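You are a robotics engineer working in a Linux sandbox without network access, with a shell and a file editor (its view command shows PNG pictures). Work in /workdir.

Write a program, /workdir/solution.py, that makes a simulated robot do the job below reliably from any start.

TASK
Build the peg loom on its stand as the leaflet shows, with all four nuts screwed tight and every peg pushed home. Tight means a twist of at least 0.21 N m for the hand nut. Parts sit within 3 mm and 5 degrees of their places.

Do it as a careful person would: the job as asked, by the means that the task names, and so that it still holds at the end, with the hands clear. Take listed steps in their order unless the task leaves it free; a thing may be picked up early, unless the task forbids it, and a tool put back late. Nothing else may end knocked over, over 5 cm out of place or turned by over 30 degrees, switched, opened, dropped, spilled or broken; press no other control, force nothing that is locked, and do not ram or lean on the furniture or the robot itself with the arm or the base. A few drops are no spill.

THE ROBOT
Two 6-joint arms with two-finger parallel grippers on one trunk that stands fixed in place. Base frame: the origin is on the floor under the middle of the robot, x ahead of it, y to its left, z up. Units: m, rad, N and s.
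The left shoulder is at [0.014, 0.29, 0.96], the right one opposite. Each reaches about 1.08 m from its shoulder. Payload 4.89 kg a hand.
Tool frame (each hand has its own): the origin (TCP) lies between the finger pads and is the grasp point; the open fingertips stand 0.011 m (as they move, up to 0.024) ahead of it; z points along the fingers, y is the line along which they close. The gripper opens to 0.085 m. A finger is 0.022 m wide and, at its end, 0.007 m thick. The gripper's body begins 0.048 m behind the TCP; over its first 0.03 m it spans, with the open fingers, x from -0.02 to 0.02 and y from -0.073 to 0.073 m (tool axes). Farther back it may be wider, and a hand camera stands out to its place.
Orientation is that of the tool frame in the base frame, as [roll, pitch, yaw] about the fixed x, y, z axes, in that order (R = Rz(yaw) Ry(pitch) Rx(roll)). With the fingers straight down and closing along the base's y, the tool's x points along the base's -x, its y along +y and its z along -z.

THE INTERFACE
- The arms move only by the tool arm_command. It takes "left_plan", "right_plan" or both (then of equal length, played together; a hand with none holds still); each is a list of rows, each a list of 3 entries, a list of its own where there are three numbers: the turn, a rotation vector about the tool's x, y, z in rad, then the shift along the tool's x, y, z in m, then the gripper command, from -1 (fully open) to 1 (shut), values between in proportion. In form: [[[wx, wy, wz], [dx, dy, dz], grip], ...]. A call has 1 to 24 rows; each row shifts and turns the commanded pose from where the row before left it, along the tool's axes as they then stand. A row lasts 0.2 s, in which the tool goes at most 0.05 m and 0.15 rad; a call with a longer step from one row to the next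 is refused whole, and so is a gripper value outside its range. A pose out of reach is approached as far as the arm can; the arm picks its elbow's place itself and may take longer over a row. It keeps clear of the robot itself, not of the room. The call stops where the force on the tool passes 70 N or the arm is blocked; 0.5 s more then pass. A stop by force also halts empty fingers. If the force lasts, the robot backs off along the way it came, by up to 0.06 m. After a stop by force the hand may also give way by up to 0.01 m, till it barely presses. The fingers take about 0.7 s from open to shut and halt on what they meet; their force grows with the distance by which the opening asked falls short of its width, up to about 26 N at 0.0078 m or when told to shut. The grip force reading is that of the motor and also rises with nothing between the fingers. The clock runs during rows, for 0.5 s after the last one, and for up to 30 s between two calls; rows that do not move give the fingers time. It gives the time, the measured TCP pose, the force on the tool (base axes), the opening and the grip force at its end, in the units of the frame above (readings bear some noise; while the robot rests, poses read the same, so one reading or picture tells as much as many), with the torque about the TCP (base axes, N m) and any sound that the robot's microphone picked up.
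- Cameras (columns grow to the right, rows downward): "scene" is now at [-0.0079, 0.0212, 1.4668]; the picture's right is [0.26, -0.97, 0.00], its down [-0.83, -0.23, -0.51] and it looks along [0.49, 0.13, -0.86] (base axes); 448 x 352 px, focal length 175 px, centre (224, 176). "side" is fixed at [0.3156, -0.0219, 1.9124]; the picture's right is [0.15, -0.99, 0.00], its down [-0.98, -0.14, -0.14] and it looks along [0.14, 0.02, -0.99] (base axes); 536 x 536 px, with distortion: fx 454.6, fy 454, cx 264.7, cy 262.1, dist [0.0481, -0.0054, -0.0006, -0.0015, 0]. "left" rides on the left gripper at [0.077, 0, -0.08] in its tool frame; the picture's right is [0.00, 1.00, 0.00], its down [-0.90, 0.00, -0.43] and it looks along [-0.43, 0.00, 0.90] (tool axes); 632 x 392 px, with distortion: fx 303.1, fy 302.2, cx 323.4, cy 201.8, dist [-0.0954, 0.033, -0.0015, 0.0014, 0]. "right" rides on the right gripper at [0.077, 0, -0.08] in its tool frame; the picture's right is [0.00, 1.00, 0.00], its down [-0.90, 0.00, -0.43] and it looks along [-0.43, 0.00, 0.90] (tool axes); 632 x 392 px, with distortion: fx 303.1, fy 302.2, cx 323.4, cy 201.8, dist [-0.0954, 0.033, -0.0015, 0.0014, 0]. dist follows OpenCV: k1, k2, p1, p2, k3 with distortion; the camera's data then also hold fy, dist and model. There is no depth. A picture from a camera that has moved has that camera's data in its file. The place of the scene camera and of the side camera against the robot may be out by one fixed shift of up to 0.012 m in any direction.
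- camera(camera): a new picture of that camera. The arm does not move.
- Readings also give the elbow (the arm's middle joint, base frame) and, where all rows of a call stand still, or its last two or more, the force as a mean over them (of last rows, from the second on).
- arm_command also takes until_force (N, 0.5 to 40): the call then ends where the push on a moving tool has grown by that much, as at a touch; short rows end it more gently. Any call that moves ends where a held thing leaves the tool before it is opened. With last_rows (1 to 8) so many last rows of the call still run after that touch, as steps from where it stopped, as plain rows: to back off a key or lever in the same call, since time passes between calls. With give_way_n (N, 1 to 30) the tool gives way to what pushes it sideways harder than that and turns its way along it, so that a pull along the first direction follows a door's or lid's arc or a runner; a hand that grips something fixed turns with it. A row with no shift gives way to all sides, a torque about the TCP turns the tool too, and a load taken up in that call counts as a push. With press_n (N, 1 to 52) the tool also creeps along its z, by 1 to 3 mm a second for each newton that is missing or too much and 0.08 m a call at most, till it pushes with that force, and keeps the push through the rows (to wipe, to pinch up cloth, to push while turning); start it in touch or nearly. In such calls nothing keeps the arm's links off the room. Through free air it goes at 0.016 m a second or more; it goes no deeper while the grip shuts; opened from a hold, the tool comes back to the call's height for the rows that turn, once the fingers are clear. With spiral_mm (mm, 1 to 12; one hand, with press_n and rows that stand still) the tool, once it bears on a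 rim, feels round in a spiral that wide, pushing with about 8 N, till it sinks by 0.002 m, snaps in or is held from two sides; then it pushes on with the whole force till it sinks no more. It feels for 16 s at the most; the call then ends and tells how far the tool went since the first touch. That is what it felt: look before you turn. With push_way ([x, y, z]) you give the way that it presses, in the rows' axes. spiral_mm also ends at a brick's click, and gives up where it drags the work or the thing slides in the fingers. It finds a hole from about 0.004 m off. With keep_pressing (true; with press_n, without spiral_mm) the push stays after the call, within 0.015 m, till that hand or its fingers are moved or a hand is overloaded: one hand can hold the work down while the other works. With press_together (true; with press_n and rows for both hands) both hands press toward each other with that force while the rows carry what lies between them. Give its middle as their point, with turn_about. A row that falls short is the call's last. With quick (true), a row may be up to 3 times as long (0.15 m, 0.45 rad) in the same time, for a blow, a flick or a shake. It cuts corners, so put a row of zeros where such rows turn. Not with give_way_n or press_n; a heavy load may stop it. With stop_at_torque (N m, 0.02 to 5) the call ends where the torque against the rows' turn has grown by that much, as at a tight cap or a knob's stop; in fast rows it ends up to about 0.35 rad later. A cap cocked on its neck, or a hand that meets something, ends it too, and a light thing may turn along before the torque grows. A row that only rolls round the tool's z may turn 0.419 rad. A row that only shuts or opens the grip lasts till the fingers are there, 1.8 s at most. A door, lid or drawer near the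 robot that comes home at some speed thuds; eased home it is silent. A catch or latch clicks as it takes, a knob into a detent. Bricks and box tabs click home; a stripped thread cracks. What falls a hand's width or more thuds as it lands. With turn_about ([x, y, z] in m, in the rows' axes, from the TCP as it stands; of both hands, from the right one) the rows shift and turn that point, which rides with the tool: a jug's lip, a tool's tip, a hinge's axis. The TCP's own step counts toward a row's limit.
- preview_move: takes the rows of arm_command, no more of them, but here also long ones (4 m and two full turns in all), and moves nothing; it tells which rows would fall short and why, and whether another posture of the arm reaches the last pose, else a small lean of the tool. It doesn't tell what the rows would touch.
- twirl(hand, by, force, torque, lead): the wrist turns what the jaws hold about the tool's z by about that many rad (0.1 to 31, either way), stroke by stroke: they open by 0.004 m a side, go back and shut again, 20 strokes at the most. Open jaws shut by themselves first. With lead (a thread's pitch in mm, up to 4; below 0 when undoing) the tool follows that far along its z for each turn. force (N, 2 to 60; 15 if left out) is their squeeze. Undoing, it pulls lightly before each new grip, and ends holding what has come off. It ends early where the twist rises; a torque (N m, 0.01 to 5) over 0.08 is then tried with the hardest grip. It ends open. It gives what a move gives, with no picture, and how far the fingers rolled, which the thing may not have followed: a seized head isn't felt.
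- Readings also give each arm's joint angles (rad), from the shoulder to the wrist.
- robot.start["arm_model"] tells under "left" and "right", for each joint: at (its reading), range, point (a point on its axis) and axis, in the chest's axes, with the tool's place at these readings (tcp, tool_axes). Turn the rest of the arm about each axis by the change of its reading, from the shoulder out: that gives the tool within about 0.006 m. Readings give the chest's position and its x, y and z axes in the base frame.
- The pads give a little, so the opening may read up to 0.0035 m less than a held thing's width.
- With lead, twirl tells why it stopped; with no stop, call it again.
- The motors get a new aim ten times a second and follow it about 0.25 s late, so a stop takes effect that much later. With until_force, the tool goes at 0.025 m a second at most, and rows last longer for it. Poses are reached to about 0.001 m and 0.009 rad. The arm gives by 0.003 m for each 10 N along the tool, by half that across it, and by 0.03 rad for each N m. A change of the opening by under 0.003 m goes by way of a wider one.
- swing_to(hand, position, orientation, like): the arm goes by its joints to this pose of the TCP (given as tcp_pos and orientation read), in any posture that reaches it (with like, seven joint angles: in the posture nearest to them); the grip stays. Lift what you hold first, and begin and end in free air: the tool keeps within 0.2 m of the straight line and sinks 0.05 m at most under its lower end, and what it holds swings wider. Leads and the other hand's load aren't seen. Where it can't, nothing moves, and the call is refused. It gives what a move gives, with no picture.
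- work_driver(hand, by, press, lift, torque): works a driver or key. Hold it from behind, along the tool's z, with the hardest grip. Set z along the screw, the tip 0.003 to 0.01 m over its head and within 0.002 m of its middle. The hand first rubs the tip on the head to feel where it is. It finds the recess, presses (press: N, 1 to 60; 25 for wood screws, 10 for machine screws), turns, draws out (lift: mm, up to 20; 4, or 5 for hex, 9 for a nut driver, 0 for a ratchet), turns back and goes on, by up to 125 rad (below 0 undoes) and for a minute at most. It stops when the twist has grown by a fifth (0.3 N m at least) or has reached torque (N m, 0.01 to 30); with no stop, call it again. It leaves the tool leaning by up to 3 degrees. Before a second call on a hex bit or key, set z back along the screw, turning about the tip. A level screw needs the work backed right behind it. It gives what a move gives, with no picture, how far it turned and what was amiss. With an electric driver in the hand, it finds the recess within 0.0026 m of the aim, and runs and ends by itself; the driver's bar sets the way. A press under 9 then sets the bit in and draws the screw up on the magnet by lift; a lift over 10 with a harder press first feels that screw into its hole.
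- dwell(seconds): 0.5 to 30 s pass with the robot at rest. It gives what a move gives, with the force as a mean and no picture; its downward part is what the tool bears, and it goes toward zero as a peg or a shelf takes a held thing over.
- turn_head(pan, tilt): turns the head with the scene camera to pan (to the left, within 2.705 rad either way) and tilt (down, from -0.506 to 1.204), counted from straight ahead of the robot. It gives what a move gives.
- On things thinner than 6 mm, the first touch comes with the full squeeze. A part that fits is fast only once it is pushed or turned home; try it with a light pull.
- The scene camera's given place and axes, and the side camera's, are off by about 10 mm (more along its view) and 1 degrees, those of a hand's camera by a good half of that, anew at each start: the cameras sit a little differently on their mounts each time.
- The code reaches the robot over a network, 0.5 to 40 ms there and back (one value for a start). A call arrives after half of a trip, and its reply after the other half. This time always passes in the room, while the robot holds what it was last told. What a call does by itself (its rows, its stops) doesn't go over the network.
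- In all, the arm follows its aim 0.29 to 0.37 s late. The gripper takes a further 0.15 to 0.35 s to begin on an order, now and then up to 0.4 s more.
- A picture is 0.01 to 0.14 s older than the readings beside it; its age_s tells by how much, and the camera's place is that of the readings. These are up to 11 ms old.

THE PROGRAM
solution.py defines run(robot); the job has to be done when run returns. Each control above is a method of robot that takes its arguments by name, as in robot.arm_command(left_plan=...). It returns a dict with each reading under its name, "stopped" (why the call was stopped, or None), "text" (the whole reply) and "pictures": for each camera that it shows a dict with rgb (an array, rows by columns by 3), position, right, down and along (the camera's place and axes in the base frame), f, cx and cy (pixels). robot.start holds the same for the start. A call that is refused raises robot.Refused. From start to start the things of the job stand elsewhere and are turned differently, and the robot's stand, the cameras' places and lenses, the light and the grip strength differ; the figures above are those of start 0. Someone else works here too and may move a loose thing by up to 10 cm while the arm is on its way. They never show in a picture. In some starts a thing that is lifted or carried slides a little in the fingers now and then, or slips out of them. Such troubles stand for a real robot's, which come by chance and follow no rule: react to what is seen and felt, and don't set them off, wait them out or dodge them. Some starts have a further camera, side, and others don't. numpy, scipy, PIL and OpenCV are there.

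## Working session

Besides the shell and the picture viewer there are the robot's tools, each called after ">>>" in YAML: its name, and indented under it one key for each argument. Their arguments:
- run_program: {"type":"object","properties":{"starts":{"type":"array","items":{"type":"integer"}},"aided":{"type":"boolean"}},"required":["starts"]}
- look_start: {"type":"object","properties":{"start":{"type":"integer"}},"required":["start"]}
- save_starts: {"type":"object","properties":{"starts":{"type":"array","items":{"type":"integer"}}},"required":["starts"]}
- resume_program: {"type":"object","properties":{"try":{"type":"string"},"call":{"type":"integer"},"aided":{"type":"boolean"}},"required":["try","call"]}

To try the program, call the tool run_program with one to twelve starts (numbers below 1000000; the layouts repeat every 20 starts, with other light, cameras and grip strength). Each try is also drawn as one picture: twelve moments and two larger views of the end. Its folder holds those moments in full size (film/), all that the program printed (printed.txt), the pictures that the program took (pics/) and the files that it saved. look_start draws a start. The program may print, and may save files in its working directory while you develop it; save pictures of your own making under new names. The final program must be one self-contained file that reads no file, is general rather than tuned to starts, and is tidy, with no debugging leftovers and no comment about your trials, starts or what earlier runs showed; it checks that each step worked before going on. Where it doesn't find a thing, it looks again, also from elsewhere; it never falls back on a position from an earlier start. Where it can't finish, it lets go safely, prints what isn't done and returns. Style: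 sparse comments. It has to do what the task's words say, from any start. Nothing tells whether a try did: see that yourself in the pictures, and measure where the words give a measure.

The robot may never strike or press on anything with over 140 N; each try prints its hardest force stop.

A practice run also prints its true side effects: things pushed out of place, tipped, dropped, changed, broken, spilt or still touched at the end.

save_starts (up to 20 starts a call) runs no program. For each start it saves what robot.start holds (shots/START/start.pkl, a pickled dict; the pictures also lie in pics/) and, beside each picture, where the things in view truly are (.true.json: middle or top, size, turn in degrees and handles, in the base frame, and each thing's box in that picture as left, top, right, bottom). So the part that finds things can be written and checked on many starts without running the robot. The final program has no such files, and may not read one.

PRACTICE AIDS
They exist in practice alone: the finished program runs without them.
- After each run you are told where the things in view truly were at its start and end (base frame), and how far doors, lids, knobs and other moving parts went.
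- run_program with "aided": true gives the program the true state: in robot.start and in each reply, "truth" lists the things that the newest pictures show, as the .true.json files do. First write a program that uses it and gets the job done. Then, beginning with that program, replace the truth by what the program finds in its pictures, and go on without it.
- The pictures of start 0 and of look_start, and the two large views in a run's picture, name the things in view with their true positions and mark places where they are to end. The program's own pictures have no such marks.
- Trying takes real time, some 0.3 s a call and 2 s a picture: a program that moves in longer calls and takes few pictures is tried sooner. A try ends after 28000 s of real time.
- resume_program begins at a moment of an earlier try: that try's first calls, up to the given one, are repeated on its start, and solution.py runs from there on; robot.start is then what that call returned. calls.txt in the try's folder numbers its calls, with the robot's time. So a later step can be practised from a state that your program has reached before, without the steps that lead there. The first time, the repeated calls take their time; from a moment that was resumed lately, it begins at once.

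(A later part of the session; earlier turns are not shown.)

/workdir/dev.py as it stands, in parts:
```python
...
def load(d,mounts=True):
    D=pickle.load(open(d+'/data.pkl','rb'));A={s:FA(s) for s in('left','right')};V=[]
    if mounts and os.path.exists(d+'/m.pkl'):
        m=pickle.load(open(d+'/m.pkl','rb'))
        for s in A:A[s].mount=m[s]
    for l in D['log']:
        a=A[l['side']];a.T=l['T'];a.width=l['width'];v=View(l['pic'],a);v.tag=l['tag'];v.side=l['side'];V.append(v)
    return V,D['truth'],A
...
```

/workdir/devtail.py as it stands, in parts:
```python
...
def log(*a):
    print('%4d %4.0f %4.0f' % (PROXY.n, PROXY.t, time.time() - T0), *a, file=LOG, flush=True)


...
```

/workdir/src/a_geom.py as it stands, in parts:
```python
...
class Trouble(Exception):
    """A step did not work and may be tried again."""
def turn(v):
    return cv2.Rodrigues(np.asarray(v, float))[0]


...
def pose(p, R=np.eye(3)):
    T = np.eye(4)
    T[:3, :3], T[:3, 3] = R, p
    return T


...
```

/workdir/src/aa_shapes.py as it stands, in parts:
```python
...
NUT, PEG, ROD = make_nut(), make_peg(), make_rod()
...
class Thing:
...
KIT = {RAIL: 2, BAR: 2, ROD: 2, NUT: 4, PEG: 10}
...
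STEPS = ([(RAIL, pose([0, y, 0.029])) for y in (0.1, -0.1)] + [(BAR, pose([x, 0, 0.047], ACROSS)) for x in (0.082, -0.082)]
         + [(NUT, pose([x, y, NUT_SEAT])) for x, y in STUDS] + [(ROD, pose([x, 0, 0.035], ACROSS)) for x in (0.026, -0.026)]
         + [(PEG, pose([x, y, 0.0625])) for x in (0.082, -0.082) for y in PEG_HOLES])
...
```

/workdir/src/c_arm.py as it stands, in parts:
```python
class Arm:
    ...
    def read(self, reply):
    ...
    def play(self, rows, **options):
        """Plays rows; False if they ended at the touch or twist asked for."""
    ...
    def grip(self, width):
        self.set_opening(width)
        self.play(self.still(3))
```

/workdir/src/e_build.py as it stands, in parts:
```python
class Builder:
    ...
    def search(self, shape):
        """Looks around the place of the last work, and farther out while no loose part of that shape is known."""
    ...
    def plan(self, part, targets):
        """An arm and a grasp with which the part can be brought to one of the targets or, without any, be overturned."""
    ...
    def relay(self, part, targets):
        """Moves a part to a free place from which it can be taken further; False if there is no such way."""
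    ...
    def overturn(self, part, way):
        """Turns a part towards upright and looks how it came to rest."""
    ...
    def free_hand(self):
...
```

```bash
cd /workdir && sed -n 215,700p src/e_build.py
```

```text
        self.travel(above)
        arm.settle(above, 0.001)
        self.free = arm.force
        left = arm.advance(grasp, way, 5)
        if left > leeway:
            raise Trouble(f'the fingers met something beside the {part.shape.name}')
        arm.settle(backed(grasp, (left + 0.002) * bool(arm.stopped and left > 0.0015)), 0.0007, 3)
        arm.grip(0)
        arm.grip_width = arm.width

    def take(self, part, arm, grasp, width, slack):
        self.use(arm)
        arm.set_opening(width + slack)
        planned, self.place = part.T @ grasp, part.p
        fit, _ = self.inspect(part, planned)
        if not fit.good:
            raise Trouble(f'the {part.shape.name} is not where it was')
        if abs(part.axis[2]) > 0.7:
            facet = wrap(heading(fit.T[:3, 0]) - heading(part.T[:3, 0]), FACET) * (part.shape is NUT)
            grasp = spun(shifted(planned, fit.p - part.p), facet)
        elif fit.T[:3, 2] @ part.T[:3, 2] > 0:
            grasp = fit.T @ grasp
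        else:
            part.T = fit.T
            raise Trouble(f'the {part.shape.name} lies the other way round')
        part.T = fit.T
        self.pinch(part, grasp, width, 0.0015)
        self.note('width', None, [arm.width])
        if not -0.0055 < arm.width - width < 0.003:
            raise Trouble(f'the {part.shape.name} was not caught squarely')
        # The pads centre the part and square it up, so only its pitch and its place along them are as seen.
        seen, meant = inverse(arm.T) @ part.T, inverse(grasp) @ part.T
        pitch = rotvec(seen[:3, :3] @ meant[:3, :3].T)[1]
        arm.load, arm.hold = part, pose(seen[:3, 3] * (1, 0, 1), turn(pitch * Y) @ meant[:3, :3])

    def lift(self):
        """Raises the held part straight up until it is clear of all that is next to it."""
        arm = self.arm
        cloud, body = self.bench.cloud(arm.load), arm.load.cloud
        near = cloud[cKDTree(body[:, :2]).query(cloud[:, :2])[0] < 0.012, 2]
        arm.step(shifted(arm.T, np.clip(near.max(initial=0) + 0.02 - body[:, 2].min(), 0.035, 0.08) * Z))

    def release(self):
        arm = self.arm
        arm.load = None
        arm.grip(arm.width + 0.012)
        arm.step(backed(arm.T, 0.045), 0.012)

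    def set_down(self, targets):
        """Lowers the held part to one of the targets until it touches the table."""
        arm, part = self.arm, self.arm.load
        goal = next(self.ranked(arm, self.places(targets, arm.hold), arm.width + 0.012, part, 0.06), None)
        if goal is None:
            raise Trouble(f'no free place for the {part.shape.name}')
        self.travel(shifted(goal, 0.04 * Z))
        arm.settle(shifted(goal, (0.03 if part.astray else 0.012) * Z), 0.002)
        free = arm.force
        arm.advance(shifted(goal, -0.003 * Z), -Z, 3, 0.002)
        arm.relax(free)
        arm.hold = inverse(arm.T) @ shifted(part.T, (self.bench.table - part.cloud[:, 2].min()) * Z)
        part.T, self.place = arm.T @ arm.hold, part.p

    def put_aside(self):
        """Lays the held part on the open table, the way up that it is nearest to."""
        part = self.arm.load
        up = min((rest[2, :3] for rest in part.shape.rests), key=lambda side: -side @ part.T[2, :3])
        level = turn(swing(part.axis, part.axis * (1, 1, 0) if abs(part.axis[2]) < 0.7 else np.sign(part.axis[2]) * Z)) @ part.T[:3, :3]
        if part.shape is not ROD and up @ level[2] > 0.95:
            level = turn(swing(level @ up, Z)) @ level
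        self.set_down(self.bench.spots(part, level))
        self.release()

    def relay(self, part, targets):
        """Moves a part to a free place from which it can be taken further; False if there is no such way."""
        spots = self.bench.spots(part, part.T[:3, :3])
        for spot in spots[1::3] if spots and self.plan(part, spots) else []:
            way = self.plan(Thing(part.shape, spot[1]), targets) and self.plan(part, [spot])
            if way:
                self.take(part, *way)
                self.lift()
                self.set_down([spot])
                self.release()
                return True
        return False

    def unfold(self):
        """Lowers a beam that leans on its far end until it lies; meanwhile it pivots between the pads."""
        arm, part = self.arm, self.arm.load
        foot = part.cloud[part.cloud[:, 2] < part.cloud[:, 2].min() + 0.002].mean(0)
        fall, lean, spoke = swing(part.T[:3, 2], Z), swing(arm.R[:, 2], -Z), apply(arm.T, 0.015 * Z) - foot
        path = [pose(foot + 0.99 * turn(t * fall) @ spoke, turn(min(1.3 * t, 1) * lean) @ arm.R) for t in np.arange(1, 20) * 0.05]
        arm.load, self.place = None, foot + turn(fall) @ spoke / 2
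        arm.follow([backed(T, 0.015) for T in path])

    def overturn(self, part, way):
        """Turns a part towards upright and looks how it came to rest."""
        inverted = part.inverted
        self.take(part, *way)
        targets = self.overturns(part, self.arm.T)
        self.lift()
        self.set_down(targets)
        part.astray = True
        if inverted and part.shape.long:
            self.unfold()
        self.release()
        self.search(part.shape)

    def tell_top(self, part):
        """Looks at the faces of a beam that lies on its side, to tell which is its top."""
        yaw = heading(part.T[:3, 2]) - heading(self.bench.stand.p - self.by_reach(part.p)[0].points[0]) / 2
        views = self.look_at(part.p, 2, [(yaw + side, pitch, 0, 0.24) for pitch in (-0.4, -0.2) for side in (0, np.pi)])
        if views:
            fits = [Fit(Thing(part.shape, spun(part.T, a)), views, self.bench.others(part)) for a in (0, np.pi)]
            self.note('top', fits[0], [fits[0].score / 1000, fits[1].score / 1000, fits[1].marks / 1000])
            part.T = max(fits, key=lambda fit: fit.score).T

    def rough_grasps(self, part):
        """Yields arms, hand poses, widths and openings that get some hold on a part which lies awkwardly."""
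        long, extent = part.shape.long, part.cloud - part.p
        offsets = np.outer((0, 0.025, -0.025, 0.05, -0.05) if long else (0, 0.008, -0.008), part.axis)
        for skew in (0,) if long else (0, np.pi / 2, 0.35, -0.35, 1.2, -1.2, 0.8, -0.8):
            yaws = heading(part.axis) + skew + np.array([0, np.pi])
            width = np.ptp(extent @ tool(yaws[0])[:, 1])
            shifts = [offset * (long or skew < 0.5) + d * tool(yaws[0])[:, 0] for offset in offsets for d in ((0,) if long else (0, 0.008, -0.008))]
            options = self.pinches(part, yaws, (0, 0.3, -0.3, 0.6, -0.6, 0.9), shifts, part.p[2] - 0.005, width)
            for slack, arm in itertools.product((0.02, 0.01), self.by_reach(part.p)):
                for grasp in self.ranked(arm, options, width + slack, part, 0.08):
                    yield arm, grasp, width, width + slack

    def rescue(self, part):
        """Takes a part that lies awkwardly to the open table and looks how it came to rest."""
        self.place = part.p
        arm, grasp, width, opening = next(self.rough_grasps(part), (None,) * 4)
        if arm is None:
            raise Trouble(f'the fingers can not get at the {part.shape.name}')
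        self.use(arm)
        arm.set_opening(opening)
        self.travel(backed(grasp, 0.08))
        self.pinch(part, grasp, width, 0.008)
        self.note('rough width', None, [arm.width, width])
        if arm.width < 0.005:
            raise Trouble(f'the fingers missed the {part.shape.name}')
        hold = inverse(arm.T) @ part.T
        part.astray, arm.grip_width = True, 0.0
        arm.load, arm.hold = part, pose(hold[:3, 3] * (1, 0, 1), hold[:3, :3])
        arm.step(backed(arm.T, 0.04), 0.01)
        self.lift()
        self.put_aside()
        self.search(part.shape)

    # Assembling

    def check_hold(self, view):
        """Takes a slide of the part between the pads into account."""
        arm = self.arm
        freedoms = np.array([[*Z, 0, 0, 0], [*arm.R[:, 0], 0, 0, 0], [0, 0, 0, *arm.R[:, 1]]])[:3 if arm.load.shape in (RAIL, BAR) else 1]
        fits = [best_fit(Thing(arm.load.shape, shifted(arm.load.T, -drop * Z)), [view], [], freedoms, 0.003) for drop in (0, 0.004, 0.008)]
        fit = max(fits, key=lambda f: f.score + 0.05 * (f is fits[0]))
        self.note('hold', fit, np.r_[arm.R.T @ (fit.p - arm.load.p), rotvec(fit.T[:3, :3] @ arm.load.T[:3, :3].T) @ arm.R[:, 1]])
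        if fit.good:
            arm.load.T, arm.hold = fit.T, inverse(arm.T) @ pose(fit.p, fit.T[:3, :3] if arm.load.shape.long else arm.load.T[:3, :3])

    def guided(self, shape, target, view):
        """Corrects a target by the very studs or holes that the part is to meet."""
        bench = self.bench
        if shape is NUT:
            guide = Thing(STUD, pose([*target[:2, 3], bench.table]))
            fit = Fit(guide, [view], [self.arm.load], FLAT[:2], 0.003)
        elif shape in (BAR, PEG):
            guide = bench.stand if shape is BAR else min((t for t in bench.built if t.shape is BAR), key=lambda t: norm(t.p - target[:3, 3]))
            fit = Fit(guide, [view], bench.others(guide, bench.stand), FLAT, 0.002)
        else:
            return target
        closer = fit.T @ inverse(guide.T) @ target
        self.note('guide', fit, np.r_[closer[:2, 3] - target[:2, 3], rotvec(closer[:3, :3] @ target[:3, :3].T)[2]])
        return closer if fit.quality > 0.45 and norm(closer[:3, 3] - target[:3, 3]) < (0.002 if shape is BAR else 0.005) else target

    def aim(self, seat):
        """Measures the loom and the held part from above; gives the hand pose that seats the part."""
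        arm, bench, part = self.arm, self.bench, self.arm.load
        options = self.places(self.alike(part.shape, bench.stand.T @ seat), arm.hold)
        if part.shape is NUT:
            options = [(abs(arm.guess(T)[5] + 2.4), T) for _, T in options]
        goal = next(self.ranked(arm, options, arm.width + 0.012, part, 0.06), None)
        if goal is None:
            raise Trouble(f'the place of the {part.shape.name} is out of reach')
        seat = inverse(bench.stand.T) @ goal @ arm.hold
        hover = shifted(goal, (ENTRY[part.shape] + 0.045) * Z)
        aside = shifted(hover, bench.stand.T[:3, :3] @ (seat[:3, 3] * (0, -1, 0)) if part.shape is RAIL else 0.03 * goal[:3, 0])
        self.travel(aside if part.shape.long and arm.solve(aside) is not None else hover)
        view = arm.look()
        self.check_hold(view)
        if not bench.measure_loom([view]):
            raise Trouble('the stand is not where it was')
        return self.guided(part.shape, bench.stand.T @ seat, view) @ inverse(arm.hold)

    def note(self, *args):
        pass

    def lower(self, goal):
        """Brings the held part down towards its seat until it bears on something; gives the seat's height."""
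        arm, part = self.arm, self.arm.load
        self.travel(shifted(goal, (ENTRY[part.shape] + 0.012) * Z))
        arm.settle(shifted(goal, (ENTRY[part.shape] + 0.003) * Z), 0.00045)
        self.note('above', None, np.r_[(arm.p - goal[:3, 3])[:2], rotvec(arm.R @ goal[:3, :3].T)])
        self.free = arm.force
        arm.press(PUSH[part.shape])
        self.note('insert', None, np.r_[(arm.p - goal[:3, 3])[:2], part.p[2] - (goal @ arm.hold)[2, 3], (arm.force - self.free) / 1000])
        return (goal @ arm.hold)[2, 3]

    def insert(self, seat):
        """Pushes the held part onto its studs or into its notches or hole; gives its seat, or None if it stays above."""
        arm, part = self.arm, self.arm.load
        goal = self.aim(seat)
        level, force, home = self.lower(goal), PUSH[part.shape], HOME[part.shape]
        if part.p[2] - level > home:
            self.check_hold(arm.look())
        if part.p[2] - level > ENTRY[part.shape] - 0.003:
            arm.press(force, 4, spiral_mm=3)
            self.note('spiral', None, np.r_[(arm.p - goal[:3, 3])[:2], part.p[2] - level, (arm.force - self.free) / 1000])
        if part.p[2] - level > home or part.shape is PEG:
            arm.press(1.6 * force, 5)
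            self.note('harder', None, np.r_[(arm.p - goal[:3, 3])[:2], part.p[2] - level, (arm.force - self.free) / 1000])
        done = part.p[2] - level < home
        arm.relax(self.free)
        return seat if done else None

    def start_nut(self, seat):
        """Gives the held nut its first turn on a stud; gives where it then sits, or None if it has not caught."""
        arm, nut = self.arm, self.arm.load
        goal = self.aim(seat)
        level = self.lower(goal)
        start, caught = arm.q[5], max(level + HOME[NUT], nut.p[2] - 0.0005)
        arm.roll(self.wrist_range(nut)[1] - start, press_n=PUSH[NUT])
        self.note('first turn', None, np.r_[(arm.p - goal[:3, 3])[:2], nut.p[2] - level, (arm.q[5] - start) / 1000, (arm.force - self.free) / 1000])
        if nut.p[2] > caught:
            arm.roll(start - arm.q[5])
            return None
        arm.relax(self.free)
        return shifted(seat, (THREAD - PITCH * (arm.q[5] - start) / (2 * np.pi)) * Z)

    def wrist_range(self, nut):
        """The wrist angles between which the hand can turn about the vertical where it is."""
        arm = self.arm
        cloud, hand = self.bench.cloud(nut), hand_boxes(arm.width + 0.012)
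        ends = [arm.q[5], arm.q[5]]
        for i, step in enumerate((-0.1, 0.1)):
            while abs(ends[i] + step) < 2.85 and gaps(spun(arm.T, arm.q[5] - ends[i] - step), hand, cloud).min() > 0.003:
                ends[i] += step
        return ends

    def regrip(self, goal, wrist):
        """Opens the fingers, turns them back by whole facets of the nut towards that wrist angle and shuts them again."""
        arm = self.arm
        arm.relax(self.free)
        arm.grip(arm.grip_width + 0.012)
        arm.roll(-FACET * int((arm.q[5] - wrist) / FACET))
        arm.settle(pose(goal, turn(swing(arm.R[:, 2], -Z)) @ arm.R), 0.0007, 3)
        arm.grip(0)

    def snug(self, end):
        """Turns a nut on in small steps until it is tight or the twist stops growing; gives the twist read twice at rest."""
        arm, twists = self.arm, [0.0] * 3
        while len(twists) < 24 and arm.q[5] < end and min(twists[-2:]) < TWIST_AIM:
            # Pressing on the nut keeps the stand from turning along.
            arm.roll(6 * WRIST_STEP, press_n=min(6 + 2 * self.failures, 10))
            twists.append(arm.torque[2])
            if max(twists[:-2]) > max(0.15, *twists[-2:]):
                break
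        self.note('snug', None, np.r_[twists[3:]] / 10)
        return sorted(twists)[-2]

    def tighten(self, nut):
        """Runs a nut down its stud stroke by stroke and turns it tight."""
        way = self.plan(nut, self.alike(NUT, nut.T))
        if way is None:
            raise Trouble('the nut is out of reach')
        self.take(nut, *way)
        arm, (low, high) = self.arm, self.wrist_range(nut)
        arm.load, seated = None, arm.p - (nut.seat[2, 3] - NUT_SEAT) * Z
        left, twist = 2 * np.pi * (nut.seat[2, 3] - NUT_SEAT) / PITCH - 0.8, 0.0
        for _ in range(20):
            if high - arm.q[5] < (0.3 if left > 0.1 else 1.1):
                self.regrip(seated + (nut.seat[2, 3] - NUT_SEAT) * Z, low)
            start = arm.q[5]
            if left > 0.1:
                free = arm.roll(min(left, high - start), lead=PITCH, stop_at_torque=0.15)
                left = (left - (arm.q[5] - start)) * free
            else:
                twist, left = self.snug(high), 3.0
            nut.seat = shifted(nut.seat, -min(PITCH * (arm.q[5] - start) / (2 * np.pi), nut.seat[2, 3] - NUT_SEAT) * Z)
            self.note('stroke %d' % bool(arm.stopped), None, np.r_[arm.p - seated, nut.seat[2, 3] - NUT_SEAT, arm.width, np.r_[arm.q[5] - start, arm.torque[2]] / 1000])
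            if twist > 0.15 or norm((arm.p - seated)[:2]) > 0.005:
                break
        arm.relax(self.free)
        self.release()
        if twist < TWIST_LEAST:
            raise Trouble('the nut does not get tight')
        nut.seat = pose([*nut.seat[:2, 3], NUT_SEAT])
        self.confirm(nut, nut.seat)
        self.tight += 1
        return True

    def confirm(self, part, seat):
        """Looks whether the part just let go of sits in its place."""
        bench = self.bench
        level = turn(swing(part.axis, part.axis * (1, 1, 0)) if part.shape is ROD else swing(part.T[:3, 2] * np.sign(part.T[2, 2]), Z))
        part.T = pose([*part.p[:2], bench.table + seat[2, 3]], level @ part.T[:3, :3])
        fit, view = self.inspect(part, backed(self.arm.T, -0.045))
        bench.measure_loom([view], 0.008)
        part.T = fit.T
        self.note('seated', fit, fit.p - (bench.stand.T @ seat)[:3, 3])
        if not fit.good or not bench.fills(part, seat):
            raise Trouble(f'the {part.shape.name} is not in its place')

    def fetch(self, shape, target):
        """Takes a part that can go straight to the target, or else gets one ready and gives None."""
        parts = sorted((t for t in self.bench.loose if t.shape is shape), key=lambda t: (not t.upright, norm(t.p - target[:3, 3])))
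        if not parts:
            raise Trouble(f'no loose {shape.name} is in sight')
        targets = {True: self.alike(shape, target), False: []}
        for part in parts:
            if shape is BAR and not (part.upright or part.inverted):
                self.tell_top(part)
            way = self.plan(part, targets[part.upright])
            if way and part.upright:
                self.take(part, *way)
                return part
            if way:
                self.overturn(part, way)
                return None
        if not any(self.relay(part, targets[part.upright]) for part in parts):
            self.rescue(parts[0])
        return None

    def install(self, shape, seat):
        """Brings a part to its seat; False if something else had to be seen to first."""
        bench = self.bench
        for part in bench.loose:
            if part.shape is shape and bench.fills(part, seat):
                bench.count_built(part, pose([*seat[:2, 3], max(part.p[2] - bench.table, seat[2, 3]) if shape is NUT else seat[2, 3]], seat[:3, :3]))
                return True
            if bench.in_the_way(part):
                self.rescue(part)
                return False
        part = self.fetch(shape, bench.stand.T @ seat)
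        if part is None:
            return False
        for _ in range(2):
            self.lift()
            reached = self.start_nut(seat) if shape is NUT else self.insert(seat)
            if reached is not None:
                break
        else:
            raise Trouble(f'the {shape.name} does not go in')
        self.place = part.p
        self.release()
        self.confirm(part, reached)
        bench.count_built(part, reached)
        return True

    def free_hand(self):
        arm = self.arm
        if arm.holding:
            self.lift()
            self.put_aside()
        else:
            if arm.load and arm.load in self.bench.loose:
                self.bench.loose.remove(arm.load)
                self.place = arm.p
            self.release()

    def persist(self, shape, action, *arguments):
        """Repeats an action until it has worked; after trouble the hand is freed and the table is looked over."""
        self.failures, troubled = 0, False
        for _ in range(24):
            try:
                if troubled:
                    self.free_hand()
                    self.search(shape)
                    troubled = False
                if action(*arguments):
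                    return
            except self.faults as trouble:
                print('trying again:', trouble)
                self.failures, troubled = self.failures + 1, True
            if self.failures > 10:
                break
        raise Trouble(f'gave up on a {shape.name}')

    def audit(self):
        """Looks over the whole loom; a rod or peg that has left its place becomes due again."""
        bench = self.bench
        doubtful = [part for part in bench.built if part.shape in (ROD, PEG)]
        for vantages in (VANTAGES, VANTAGES[3:]):
            views = self.look_at(bench.stand.p, 3, vantages)
            if not views or not bench.measure_loom(views):
                raise Trouble('the loom is not where it was')
            fits = [Fit(part, views, bench.others(part, bench.stand), UPRIGHT, 0.003) for part in doubtful]
            self.note('audit', None, np.r_[[fit.quality for fit in fits]] / 10)
            doubtful = [part for part, fit in zip(doubtful, fits) if not fit.good or norm(fit.p - part.p) > 0.0028]
            if not doubtful:
                break
        bench.built, self.place = [part for part in bench.built if part not in doubtful], bench.stand.p
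        return True

    def build(self):
        self.prepare()
        self.place = self.bench.stand.p
        for _ in range(3):
            for shape, seat in self.bench.due():
                self.persist(shape, self.install, shape, seat)
                if shape is NUT:
                    self.persist(shape, self.tighten, self.bench.built[-1])
            self.persist(PEG, self.audit)
            if not self.bench.due():
                break

    def withdraw(self):
        """Puts down what the hand may still hold and takes it away from the work."""
        for step in (self.free_hand, self.release) * bool(self.arm.load) + (lambda: self.travel(self.arm.park),):
            try:
                step()
            except self.faults as trouble:
                print('while withdrawing:', trouble)

    def work(self):
        try:
            self.build()
        except self.faults as trouble:
            print('stopped:', trouble)
        self.withdraw()
        due = [shape for shape, _ in (self.bench.due() if self.bench else STEPS)]
        undone = [f'{due.count(shape)} x {shape.name} not in place' for shape in KIT if shape in due]
        undone += [f'{KIT[NUT] - self.tight} x nut not tight'] * (self.tight < KIT[NUT])
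        print('not done: ' + ', '.join(undone) if undone else 'the loom is built')


def run(robot):
    Builder(robot).work()
```

```bash
cd /workdir && cat devtail.py mk.py off.py t19.py lg.py; ls x*.py
```

```text
# ---- development only ----
import pickle, time, os, traceback, copy
np.set_printoptions(precision=2, suppress=True, linewidth=170)
LOG = open('log.txt', 'a')
T0, LIMIT = time.time(), 6000
SH = {s.name: s for s in (STAND, BLOCK, BAR, RAIL, ROD, NUT, PEG, LEAFLET, RACK)}


class Proxy:
    def __init__(self, robot):
        self.robot, self.start, self.n, self.t, self.truth, self.pics = robot, robot.start, 0, 0, None, 0
        self.Refused = robot.Refused

    def __getattr__(self, name):
        def call(**k):
            self.n += 1
            if time.time() - T0 > LIMIT:
                raise SystemExit('time limit')
            r = getattr(self.robot, name)(**k)
            self.t = r.get('time_s', self.t)
            if r.get('truth'):
                self.truth = r['truth']
            if name == 'camera':
                self.pics += 1
            if r.get('stopped'):
                log('   stop:', r['stopped'][:150], {x: k[x] for x in k if 'plan' not in x})
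            snd = [l for l in r.get('text', '').split('\n') if re.search('sound|thud|click|crack', l)]
            if snd:
                log('   sound:', snd)
            return r
        return call


def log(*a):
    print('%4d %4.0f %4.0f' % (PROXY.n, PROXY.t, time.time() - T0), *a, file=LOG, flush=True)


def _note(self, label, fit, values):
    log('  ', label, '' if fit is None else 'q%.2f m%.2f n%d' % (fit.quality, fit.marks, fit.count), 1000 * np.asarray(values))


Builder.note = Bench.note = _note
_print = print


def print(*a, **k):
    if 'file' not in k:
        log('PRINT', *a)
    _print(*a, **k)


def dump(b):
    th = lambda t: (t.shape.name, t.T, t.seat)
    B = b.bench
    return dict(start={k: v for k, v in b.arms[0].start0.items()}, arm=b.arms.index(b.arm), arms=[(a.mount, a.tone, a.order) for a in b.arms],
                table=B.table, clutter=B.clutter, border=B.border, stand=th(B.stand), fixtures=[th(t) for t in B.fixtures],
                loose=[th(t) for t in B.loose], built=[th(t) for t in B.built], extra={k: v for k, v in vars(b).items() if k not in ('arms', 'arm', 'bench', 'robot') and isinstance(v, (int, float, str, np.ndarray))})


def restore(robot, S):
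    def th(x):
        t = Thing(SH[x[0]], x[1])
        t.seat = x[2]
        return t
    now = robot.start
    robot.start = S['start']
    b = Builder(robot)
    for a, (m, tone, order) in zip(b.arms, S['arms']):
        a.mount, a.tone, a.order, a.start0 = m, tone, order, S['start']
        if now is not None and 'left_tcp_pos' in now:
            a.read(now)
    b.arm = b.arms[S['arm']]
    B = b.bench = Bench.__new__(Bench)
    B.table, B.clutter, B.border, B.stand = S['table'], S['clutter'], S['border'], th(S['stand'])
    B.fixtures, B.loose, B.built = ([th(x) for x in S[k]] for k in ('fixtures', 'loose', 'built'))
    vars(b).update(S['extra'])
    return b


def traced(cls, name, show=lambda *a: ''):
    f = getattr(cls, name)

    def g(self, *a, **k):
        log(name, show(self, *a))
        try:
            return f(self, *a, **k)
        except Trouble as t:
            log(' !', name, t)
            raise
        except Exception:
            log(' !!', name, traceback.format_exc())
            raise
    setattr(cls, name, g)


def _install(self, shape, seat):
    pickle.dump(dump(self), open('state_%04d.pkl' % PROXY.n, 'wb'))
    return '%s %s built %d loose %s' % (shape.name, seat[:2, 3] * 1000, len(self.bench.built), ''.join(t.shape.name[:2] + ('' if t.upright else '*') + ' ' for t in self.bench.loose))


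traced(Builder, 'install', _install)
traced(Builder, 'take', lambda s, part, arm, g, w, slack: '%s %s at %s slack %.3f' % (arm.side, part.shape.name, part.p * 1000, slack))
for _n in ('search', 'free_hand', 'relay', 'set_down', 'tighten', 'overview', 'survey', 'rescue', 'audit', 'withdraw', 'overturn', 'unfold'):
    traced(Builder, _n)
traced(Bench, 'update')
_look = Arm.look


def look(self):
    reply = self.robot.camera(camera=self.side)
    pickle.dump(dict(side=self.side, T=self.T, width=self.width, mount=self.mount, tone=self.tone, pic={**reply['pictures'][self.side], 'rgb': cv2.imencode('.png', reply['pictures'][self.side]['rgb'])[1]}, truth=reply.get('truth'),
                     things=[(t.shape.name, t.T) for t in BUILDER.bench.things] if BUILDER.bench else None, load=self.load and (self.load.shape.name, self.load.T)), open('view_%04d.pkl' % PROXY.n, 'wb'))
    log('   look', self.side, PROXY.pics)
    return View(reply['pictures'][self.side], self)


Arm.look = look
_Builder = Builder


def run(robot):
    global PROXY, BUILDER, Builder
    PROXY = Proxy(robot)
    if RESUME:
        PROXY.n = int(RESUME[-8:-4])
        Builder = _Builder
        BUILDER = restore(PROXY, pickle.load(open(RESUME, 'rb')))
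        BUILDER.prepare = lambda: None
    else:
        BUILDER = _Builder(PROXY)
        for a in BUILDER.arms:
            a.start0 = {k: v for k, v in robot.start.items() if k != 'pictures'}
    if EXTRA:
        return EXTRA(BUILDER)
    try:
        BUILDER.work()
    except BaseException:
        log(traceback.format_exc())
        _print('CRASH', traceback.format_exc()[-300:])
    log('end')
import sys,glob
# mk.py [final] | mk.py [resume.pkl] [extra.py]
src=''.join(open(f).read() for f in sorted(glob.glob('/workdir/src/*.py')))
a=sys.argv[1:]
if a==['final']:
    import re
    src=re.sub(r"\n    def note\(self, \*args\):\n        pass\n","",src)
    src=''.join(l for l in src.splitlines(True) if 'self.note(' not in l)
else:
    res=[x for x in a if x.endswith('.pkl')];ex=[x for x in a if x.endswith('.py')]
    src+=open('/workdir/devtail.py').read()+'\nRESUME = %r\nEXTRA = None\n'%('/workdir/'+res[0] if res else None)
    if ex: src+=open(ex[0]).read()
open('/workdir/solution.py','w').write(src)
compile(src,'solution.py','exec');print(len(src.splitlines()),'lines')
from dev import *
class FakeRobot:
    Refused=KeyError
    def __init__(s,start): s.start=start;s.previews=0
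    def preview_move(s,**k): s.previews+=1;return {}
def state(run,n):
    fs=sorted(glob.glob('/workdir/runs/%s*/state_*.pkl'%run));f=min(fs,key=lambda f:abs(int(f[-8:-4])-n))
    S=pickle.load(open(f,'rb'))
    def th(x):
        t=Thing(SH[x[0]],x[1]);t.seat=x[2];return t
    b=Builder(FakeRobot(S['start']))
    for a,(m,tone,order) in zip(b.arms,S['arms']):
        a.mount,a.tone,a.order=m,tone,order;a.T=a.park;a.p,a.R=a.T[:3,3],a.T[:3,:3];a.q=a.solve(a.T)
    b.arm=b.arms[S['arm']]
    B=b.bench=Bench.__new__(Bench)
    B.table,B.clutter,B.border,B.stand=S['table'],S['clutter'],S['border'],th(S['stand'])
    B.fixtures,B.loose,B.built=([th(x) for x in S[k]] for k in('fixtures','loose','built'))
    return b
from off import *
import time
def show(b,part,tag):
    t=time.time();way=b.plan(part,[]);dt=time.time()-t
    if way:
        arm,g,w,s=way;G=part.T@g
        goal=next(b.ranked(arm,b.places(b.overturns(part,G),inverse(g)),w+0.012,part,0.06))
        print(tag,'%.1fs'%dt,arm.side,'pick z',G[:3,2].round(2),'x',G[:3,0].round(2),'g',g[:3,3].round(3),'| place z',goal[:3,2].round(2),'x',goal[:3,0].round(2),goal[:3,3].round(3),'up',(goal@inverse(g))[2,:3].round(2),'low %.4f'%(lowest(goal,hand_boxes(w+0.012))-b.bench.table))
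    else:
        t=time.time();spots=b.bench.spots(part,part.T[:3,:3]);ok=None
        for i,spot in enumerate(spots[1::3] if b.plan(part,spots) else []):
            if b.plan(Thing(part.shape,spot[1]),[]) and b.plan(part,[spot]): ok=(i,spot[1][:3,3]);break
        print(tag,'%.1fs'%dt,'no way; relay',ok,'%.1fs'%(time.time()-t))
for run,n in (('033_start47',1090),('033_start49',803),('033_start55',116),('033_start0',139)):
    b=state(run,n);part=[t for t in b.bench.loose if not t.upright][0];show(b,part,run+part.shape.name)
b=state('033_start0',139);part=[t for t in b.bench.loose if not t.upright][0]
rng=np.random.default_rng(0)
for shape in (BAR,RAIL,NUT):
    for rest in shape.rests[1:]:
        for k in range(2):
            part.shape=shape;part.T=pose([*part.p[:2],b.bench.table],turn(rng.uniform(-3,3)*Z))@rest;show(b,part,shape.name+str(rest[2,:3].round()))
import sys,re,glob
# lg.py RUN [from] [to] [exclude regex]
f=glob.glob('/workdir/runs/%s*/log.txt'%sys.argv[1])[0]
a=int(sys.argv[2]) if len(sys.argv)>2 else 0;b=int(sys.argv[3]) if len(sys.argv)>3 else 99999
ex=sys.argv[4] if len(sys.argv)>4 else 'look|survey'
n=0
for l in open(f):
    m=re.match(r'\s*(\d+) ',l)
    if m and not a<=int(m[1])<=b: continue
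    if re.search(ex,l): continue
    if 'stop: ' in l and 'asked' in l: n+=1;continue
    l=re.sub(r'\s+',' ',l.split(' loose ')[0]).strip()
    w=l.split(' ')
    if m: l=' '.join(w[:1]+w[3:])
    print(('(%d stops) '%n if n else '')+l[:170]);n=0
x1.py
x2.py
x3.py
x4.py
```

```bash
cd /workdir && time python t19.py; cat x4.py; cat x3.py | head -60; df -h /workdir | tail -1; du -sh runs
```

```text
033_start47peg 0.9s no way; relay (2, array([0.3212, 0.0561, 0.7463])) 1.8s
033_start49peg 0.5s no way; relay (0, array([0.3765, 0.0085, 0.7461])) 1.8s
033_start55rail 0.3s left pick z [ 0.  0. -1.] x [-0.84 -0.54 -0.  ] g [0.   0.03 0.  ] | place z [ 0.37 -0.59 -0.72] x [-0.84 -0.54  0.  ] [0.881 0.467 0.777] up [-0.    0.72  0.7 ] low 0.0023
033_start0bar 0.5s left pick z [ 0.  0. -1.] x [-0.99 -0.13 -0.  ] g [0.    0.031 0.   ] | place z [-0.27 -0.64 -0.72] x [-0.92  0.39 -0.  ] [0.446 0.371 0.778] up [0.   0.72 0.7 ] low 0.0037
bar[0. 1. 0.] 0.4s left pick z [-0. -0. -1.] x [ 0.68  0.73 -0.  ] g [0.    0.031 0.   ] | place z [ 0.16  0.68 -0.72] x [-0.97  0.22  0.  ] [0.439 0.35  0.778] up [0.   0.72 0.7 ] low 0.0037
bar[0. 1. 0.] 0.5s left pick z [ 0. -0. -1.] x [-0.19  0.98 -0.  ] g [0.    0.031 0.   ] | place z [-0.23 -0.66 -0.72] x [-0.94  0.33 -0.  ] [0.445 0.371 0.778] up [-0.    0.72  0.7 ] low 0.0037
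bar[ 0. -1.  0.] 0.4s left pick z [ 0.  0. -1.] x [-0.93 -0.38 -0.  ] g [ 0.    -0.031  0.   ] | place z [-0.09 -0.69 -0.72] x [-0.99  0.14 -0.  ] [0.443 0.371 0.778] up [ 0.   -0.72  0.7 ] low 0.0037
bar[ 0. -1.  0.] 0.5s left pick z [ 0.  0. -1.] x [-0.97 -0.24 -0.  ] g [ 0.    -0.031  0.   ] | place z [-0.19 -0.67 -0.72] x [-0.96  0.28 -0.  ] [0.445 0.371 0.778] up [-0.   -0.72  0.7 ] low 0.0037
bar[ 0.  0. -1.] 0.3s left pick z [ 0.25 -0.78 -0.57] x [ 0.17 -0.55  0.82] g [ 0.11   0.    -0.016] | place z [ 0.64 -0.58 -0.5 ] x [-0.37  0.33 -0.87] [0.452 0.376 0.943] up [ 0.9  -0.    0.43] low 0.1465
bar[ 0.  0. -1.] 0.6s no way; relay (0, array([0.4415, 0.3607, 0.7486])) 0.9s
rail[0. 1. 0.] 0.5s left pick z [ 0.  0. -1.] x [-0.8 -0.6 -0. ] g [0.   0.03 0.  ] | place z [-0.28 -0.64 -0.72] x [-0.92  0.4  -0.  ] [0.446 0.37  0.777] up [-0.    0.72  0.7 ] low 0.0023
rail[0. 1. 0.] 0.4s left pick z [-0. -0. -1.] x [ 0.19  0.98 -0.  ] g [0.   0.03 0.  ] | place z [ 0.13  0.68 -0.72] x [-0.98  0.19 -0.  ] [0.439 0.351 0.777] up [-0.    0.72  0.7 ] low 0.0023
rail[ 0. -1.  0.] 0.4s left pick z [ 0.  0. -1.] x [-0.97 -0.26 -0.  ] g [ 0.   -0.03  0.  ] | place z [ 0.18  0.67 -0.72] x [-0.97  0.26 -0.  ] [0.439 0.351 0.777] up [ 0.   -0.72  0.7 ] low 0.0023
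rail[ 0. -1.  0.] 0.4s left pick z [ 0. -0. -1.] x [-0.86  0.51 -0.  ] g [ 0.   -0.03  0.  ] | place z [-0.35 -0.6  -0.72] x [-0.86  0.51 -0.  ] [0.447 0.395 0.777] up [-0.   -0.72  0.7 ] low 0.0023
rail[ 0.  0. -1.] 0.3s left pick z [ 0.26 -0.78 -0.57] x [ 0.18 -0.54  0.82] g [ 0.097 -0.    -0.016] | place z [ 0.65 -0.57 -0.5 ] x [-0.37  0.33 -0.87] [0.451 0.377 0.919] up [0.9  0.   0.43] low 0.1230
rail[ 0.  0. -1.] 0.5s right pick z [ 0.81  0.13 -0.57] x [0.57 0.09 0.82] g [ 0.097 -0.    -0.016] | place z [-0.55  0.67 -0.5 ] x [ 0.31 -0.39 -0.87] [0.459 0.396 0.919] up [ 0.9  -0.    0.43] low 0.1230
nut[0. 1. 0.] 0.5s left pick z [-0.29 -0.19 -0.94] x [ 0.79  0.51 -0.34] g [-0.     0.018  0.007] | place z [-0.4   0.61 -0.68] x [-0.37  0.57  0.73] [0.447 0.353 0.764] up [0.   0.39 0.92] low 0.0016
nut[0. 1. 0.] 0.4s left pick z [ 0.12 -0.32 -0.94] x [-0.32  0.88 -0.34] g [0.    0.018 0.007] | place z [-0.56  0.47 -0.68] x [-0.52  0.44  0.73] [0.449 0.354 0.764] up [0.   0.39 0.92] low 0.0016
nut[ 0.  0. -1.] 2.0s left pick z [-0.68 -0.46 -0.57] x [-0.48 -0.32  0.82] g [ 0.008  0.008 -0.016] | place z [ 0.32 -0.48 -0.82] x [-0.46  0.68 -0.57] [0.433 0.374 0.767] up [0.71 0.71 0.  ] low 0.0027
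nut[ 0.  0. -1.] 1.8s left pick z [ 0.49  0.66 -0.57] x [0.34 0.46 0.82] g [ 0.011  0.003 -0.016] | place z [ 0.23 -0.53 -0.82] x [-0.33  0.75 -0.57] [0.435 0.375 0.767] up [0.97 0.26 0.  ] low 0.0027


_insert = Builder.insert


def insert(self, seat):
    ok = _insert(self, seat)
    arm = self.arm
    if ok is not None and arm.load.shape is PEG and len(self.bench.built) == 10 and re.search('start(46|0)$', os.getcwd()):
        peg = arm.load

        def pull(tag):
            z, out = arm.p[2], []
            for i in range(8):
                arm.play([[[0, 0, 0], [0, 0, -0.0004], arm.order]] + arm.still(5))
                out.append('%.1f:%.1f' % (1000 * (arm.p[2] - z), arm.force[2] - self.free[2]))
            log('PULL', tag, ' '.join(out))
            arm.press(13)
            log('  back', 1000 * (arm.p[2] - z), arm.force)
            arm.relax(self.free)
        pull('first')
        T, hold = arm.T, arm.hold
        arm.load = None
        arm.grip(0.025)
        arm.step(shifted(T, 0.03 * Z))
        arm.grip(0)
        arm.settle(shifted(T, 0.026 * Z), 0.0005)
        for f in (5, 10, 20, 30, 45, 5):
            arm.press(f)
            log('PUSH', f, 1000 * (arm.p - T[:3, 3]), arm.force - self.free, arm.width)
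        arm.step(shifted(T, 0.03 * Z))
        arm.grip(0.025)
        arm.settle(T, 0.0005)
        arm.grip(0)
        arm.load, arm.hold = peg, hold
        arm.press(8)
        log('  regrip', 1000 * (arm.p - T[:3, 3]), arm.force)
        arm.relax(self.free)
        pull('second')
    return ok


Builder.insert = insert


def tighten(self, nut):
    b = self
    k = sum(t.shape is NUT for t in b.bench.built)
    way = self.plan(nut, [(0, nut.T)])
    self.take(nut, *way)
    arm, free, bench = self.arm, self.free, self.bench
    z_seat = arm.p[2] - 0.0066
    low, high = self.wrist_range(arm.T)
    side = arm.side

    def probe(n=4):
        t = []
        for i in range(n):
            r = PROXY.arm_command(**{side + '_plan': arm.still(1)})
            arm.read(r)
            t.append(arm.torque[2])
        return np.mean(t), np.std(t)

    def series(tag, step, count, n=3, **options):
        out = []
        for i in range(count):
            arm.play([[[0, 0, step], [0, 0, 0], arm.order]] + arm.still(2), **options)
            first = arm.torque[2]
            m, s = probe(n)
            out.append((arm.q[5], (first + n * m) / (n + 1), s, 1000 * arm.width))
        out = np.array(out)
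        log(tag, 'q %.2f..%.2f' % (out[0, 0], out[-1, 0]), 'T', ' '.join('%d' % round(100 * t) for t in out[:, 1]), '| sd %.2f' % out[:, 2].mean(), '| w', ' '.join('%.1f' % w for w in out[::2, 3]))

    def see(tag, align=None, q=None):
        arm.load = None
        arm.grip(0.044)
        T = arm.T
        arm.step(shifted(T, 0.08 * Z))
        v = arm.look()
        bench.measure_loom([v], 0.008)
        nut.T = pose([*(bench.stand.T @ nut.seat)[:2, 3], bench.table + 0.065])
        f = best_fit(nut, [v], [], FLAT, 0.003)
        rel = wrap(heading(bench.stand.T[:3, 0]) - heading(f.T[:3, 0]), np.pi / 3)
        log(tag, 'SEE stand %.3f nut rel %.3f q%.2f' % (heading(bench.stand.T[:3, 0]), rel, f.quality))
        if q is not None:
            b.twist(q - arm.q[5])
        R = turn(swing(arm.R[:, 2], -Z)) @ arm.R
        if align is not None:
            R = turn(wrap(heading(f.T[:3, 0]) + align - heading(R[:, 1]), np.pi / 3) * Z) @ R
        G = pose([*f.p[:2], z_seat], R)
        arm.step(shifted(G, 0.02 * Z))
        arm.settle(G, 0.0005)
        log('   grip angle to lobe %.2f' % wrap(heading(f.T[:3, 0]) - heading(arm.R[:, 1]), np.pi / 3))

    def twirl(**k):
        t0 = PROXY.t
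        r = PROXY.twirl(hand=side, **k)
        arm.read(r)
        arm.set_opening(0.044)
        log('twirl', k, 'took %.0f' % (PROXY.t - t0), 'z %.1f' % (1000 * (arm.p[2] - z_seat)), 'q %.2f' % arm.q[5], [l for l in r['text'].split('\n') if not re.match('left_|right_|chest|head|time_s', l)], {x: r[x] for x in r if not re.match('left_|right_|chest|head|time_s|text|pictures|truth', x)})

    def run_down(stop):
        goal, height = pose([*nut.p[:2], arm.p[2]]), nut.seat[2, 3]
/dev/vda        252G  3.0G   79G   4% /
1.5G	runs
real	0m23.485s
user	0m20.328s
sys	0m2.530s
```

```bash
cd /workdir && cat > x5.py <<'E'


START = int(re.search(r'start(\d+)', os.getcwd())[1])
R_, B_, N_, D_, P_ = STEPS[:2], STEPS[2:4], STEPS[4:8], STEPS[8:10], STEPS[10:]
exec(SCENARIOS)
SC = SCEN[START]
STEPS[:] = SC['steps']
LIMIT = SC.get('limit', 3000)
_prepare, _aim, _follow = Builder.prepare, Builder.aim, Arm.follow
DROP = []


def prepare(self):
    _prepare(self)
    if SC.get('lying'):
        other = copy.copy(PEG)
        for t in self.bench.loose:
            if t.shape is PEG and t.upright:
                t.shape = other
                KIT[PEG] -= 1
    self.place = self.bench.stand.p
    for shape in SC.get('flip', ()):
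        part = [t for t in self.bench.loose if t.shape is shape and t.upright][0]
        part.T = part.T @ pose(0 * X, turn(np.pi * X))
        _fit = best_fit
        globals()['best_fit'] = lambda thing, *a: flipped(_fit, thing, *a)
        try:
            way = self.plan(part, [])
            if not way:
                self.relay(part, [])
                way = self.plan(part, [])
            log('FLIP', shape.name, bool(way))
            _search = self.search
            self.search = lambda s: None
            self.overturn(part, way)
        except Exception:
            log(traceback.format_exc())
            self.free_hand()
        globals()['best_fit'] = _fit
        vars(self).pop('search', None)
        self.search(shape)


def flipped(f, thing, *a):
    F = pose(0 * X, turn(np.pi * X))
    fit = f(Thing(thing.shape, thing.T @ F), *a)
    fit.T = fit.T @ F
    return fit


def aim(self, seat):
    todo = SC.get('drops', {}).get(self.arm.load.shape)
    if todo:
        f = todo.pop(0)
        if f is not None:
            DROP.append(f)
    return _aim(self, seat)


def follow(self, path):
    if DROP and self.load:
        f = DROP.pop()
        rows = self.rows(path) + [[[0, 0, 0], [0, 0, 0], 1.0] for _ in range(4)]
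        k = int(f * len(path))
        for row in rows[k:]:
            row[2] = 1 - 2 * (self.width + 0.015) / 0.085
        self.play(rows[:k + 4])
        log('DROPPED', self.load.shape.name, self.p * 1000)
        self.grip(0)
        raise Trouble('injected')
    return _follow(self, path)


Builder.prepare, Builder.aim, Arm.follow = prepare, aim, follow
E
cat > scen.sh <<'E'
#!/bin/bash
# scen.sh 'dict text'
python - "$1" <<'P'
import sys
open('/tmp/hook.py','w').write('\nSCENARIOS = %r\n'%('SCEN = '+sys.argv[1])+open('/workdir/x5.py').read())
P
python mk.py /tmp/hook.py
E
chmod +x scen.sh && ./scen.sh '{55: dict(steps=R_+B_+N_[:2]), 0: dict(steps=R_+B_+N_[:2]), 42: dict(steps=R_+B_+N_), 47: dict(steps=R_+B_+P_[:2], lying=1), 49: dict(steps=R_+B_+P_[:2], lying=1), 3: dict(steps=R_+B_, flip=[RAIL, BAR]), 5: dict(steps=R_+B_, drops={RAIL:[0.5,None,0.95], BAR:[0.3,None,0.9]}), 21: dict(steps=R_+B_+N_[:2], drops={NUT:[0.3,0.9,None,0.6]}), 22: dict(steps=R_+B_+D_+P_[:3], drops={ROD:[0.4,None,0.95], PEG:[0.5,None,0.95]})}'; free -m
```

```text
1876 lines
               total        used        free      shared  buff/cache   available
Mem:            3987         345        3568          13         300        3642
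Swap:              0           0           0
```

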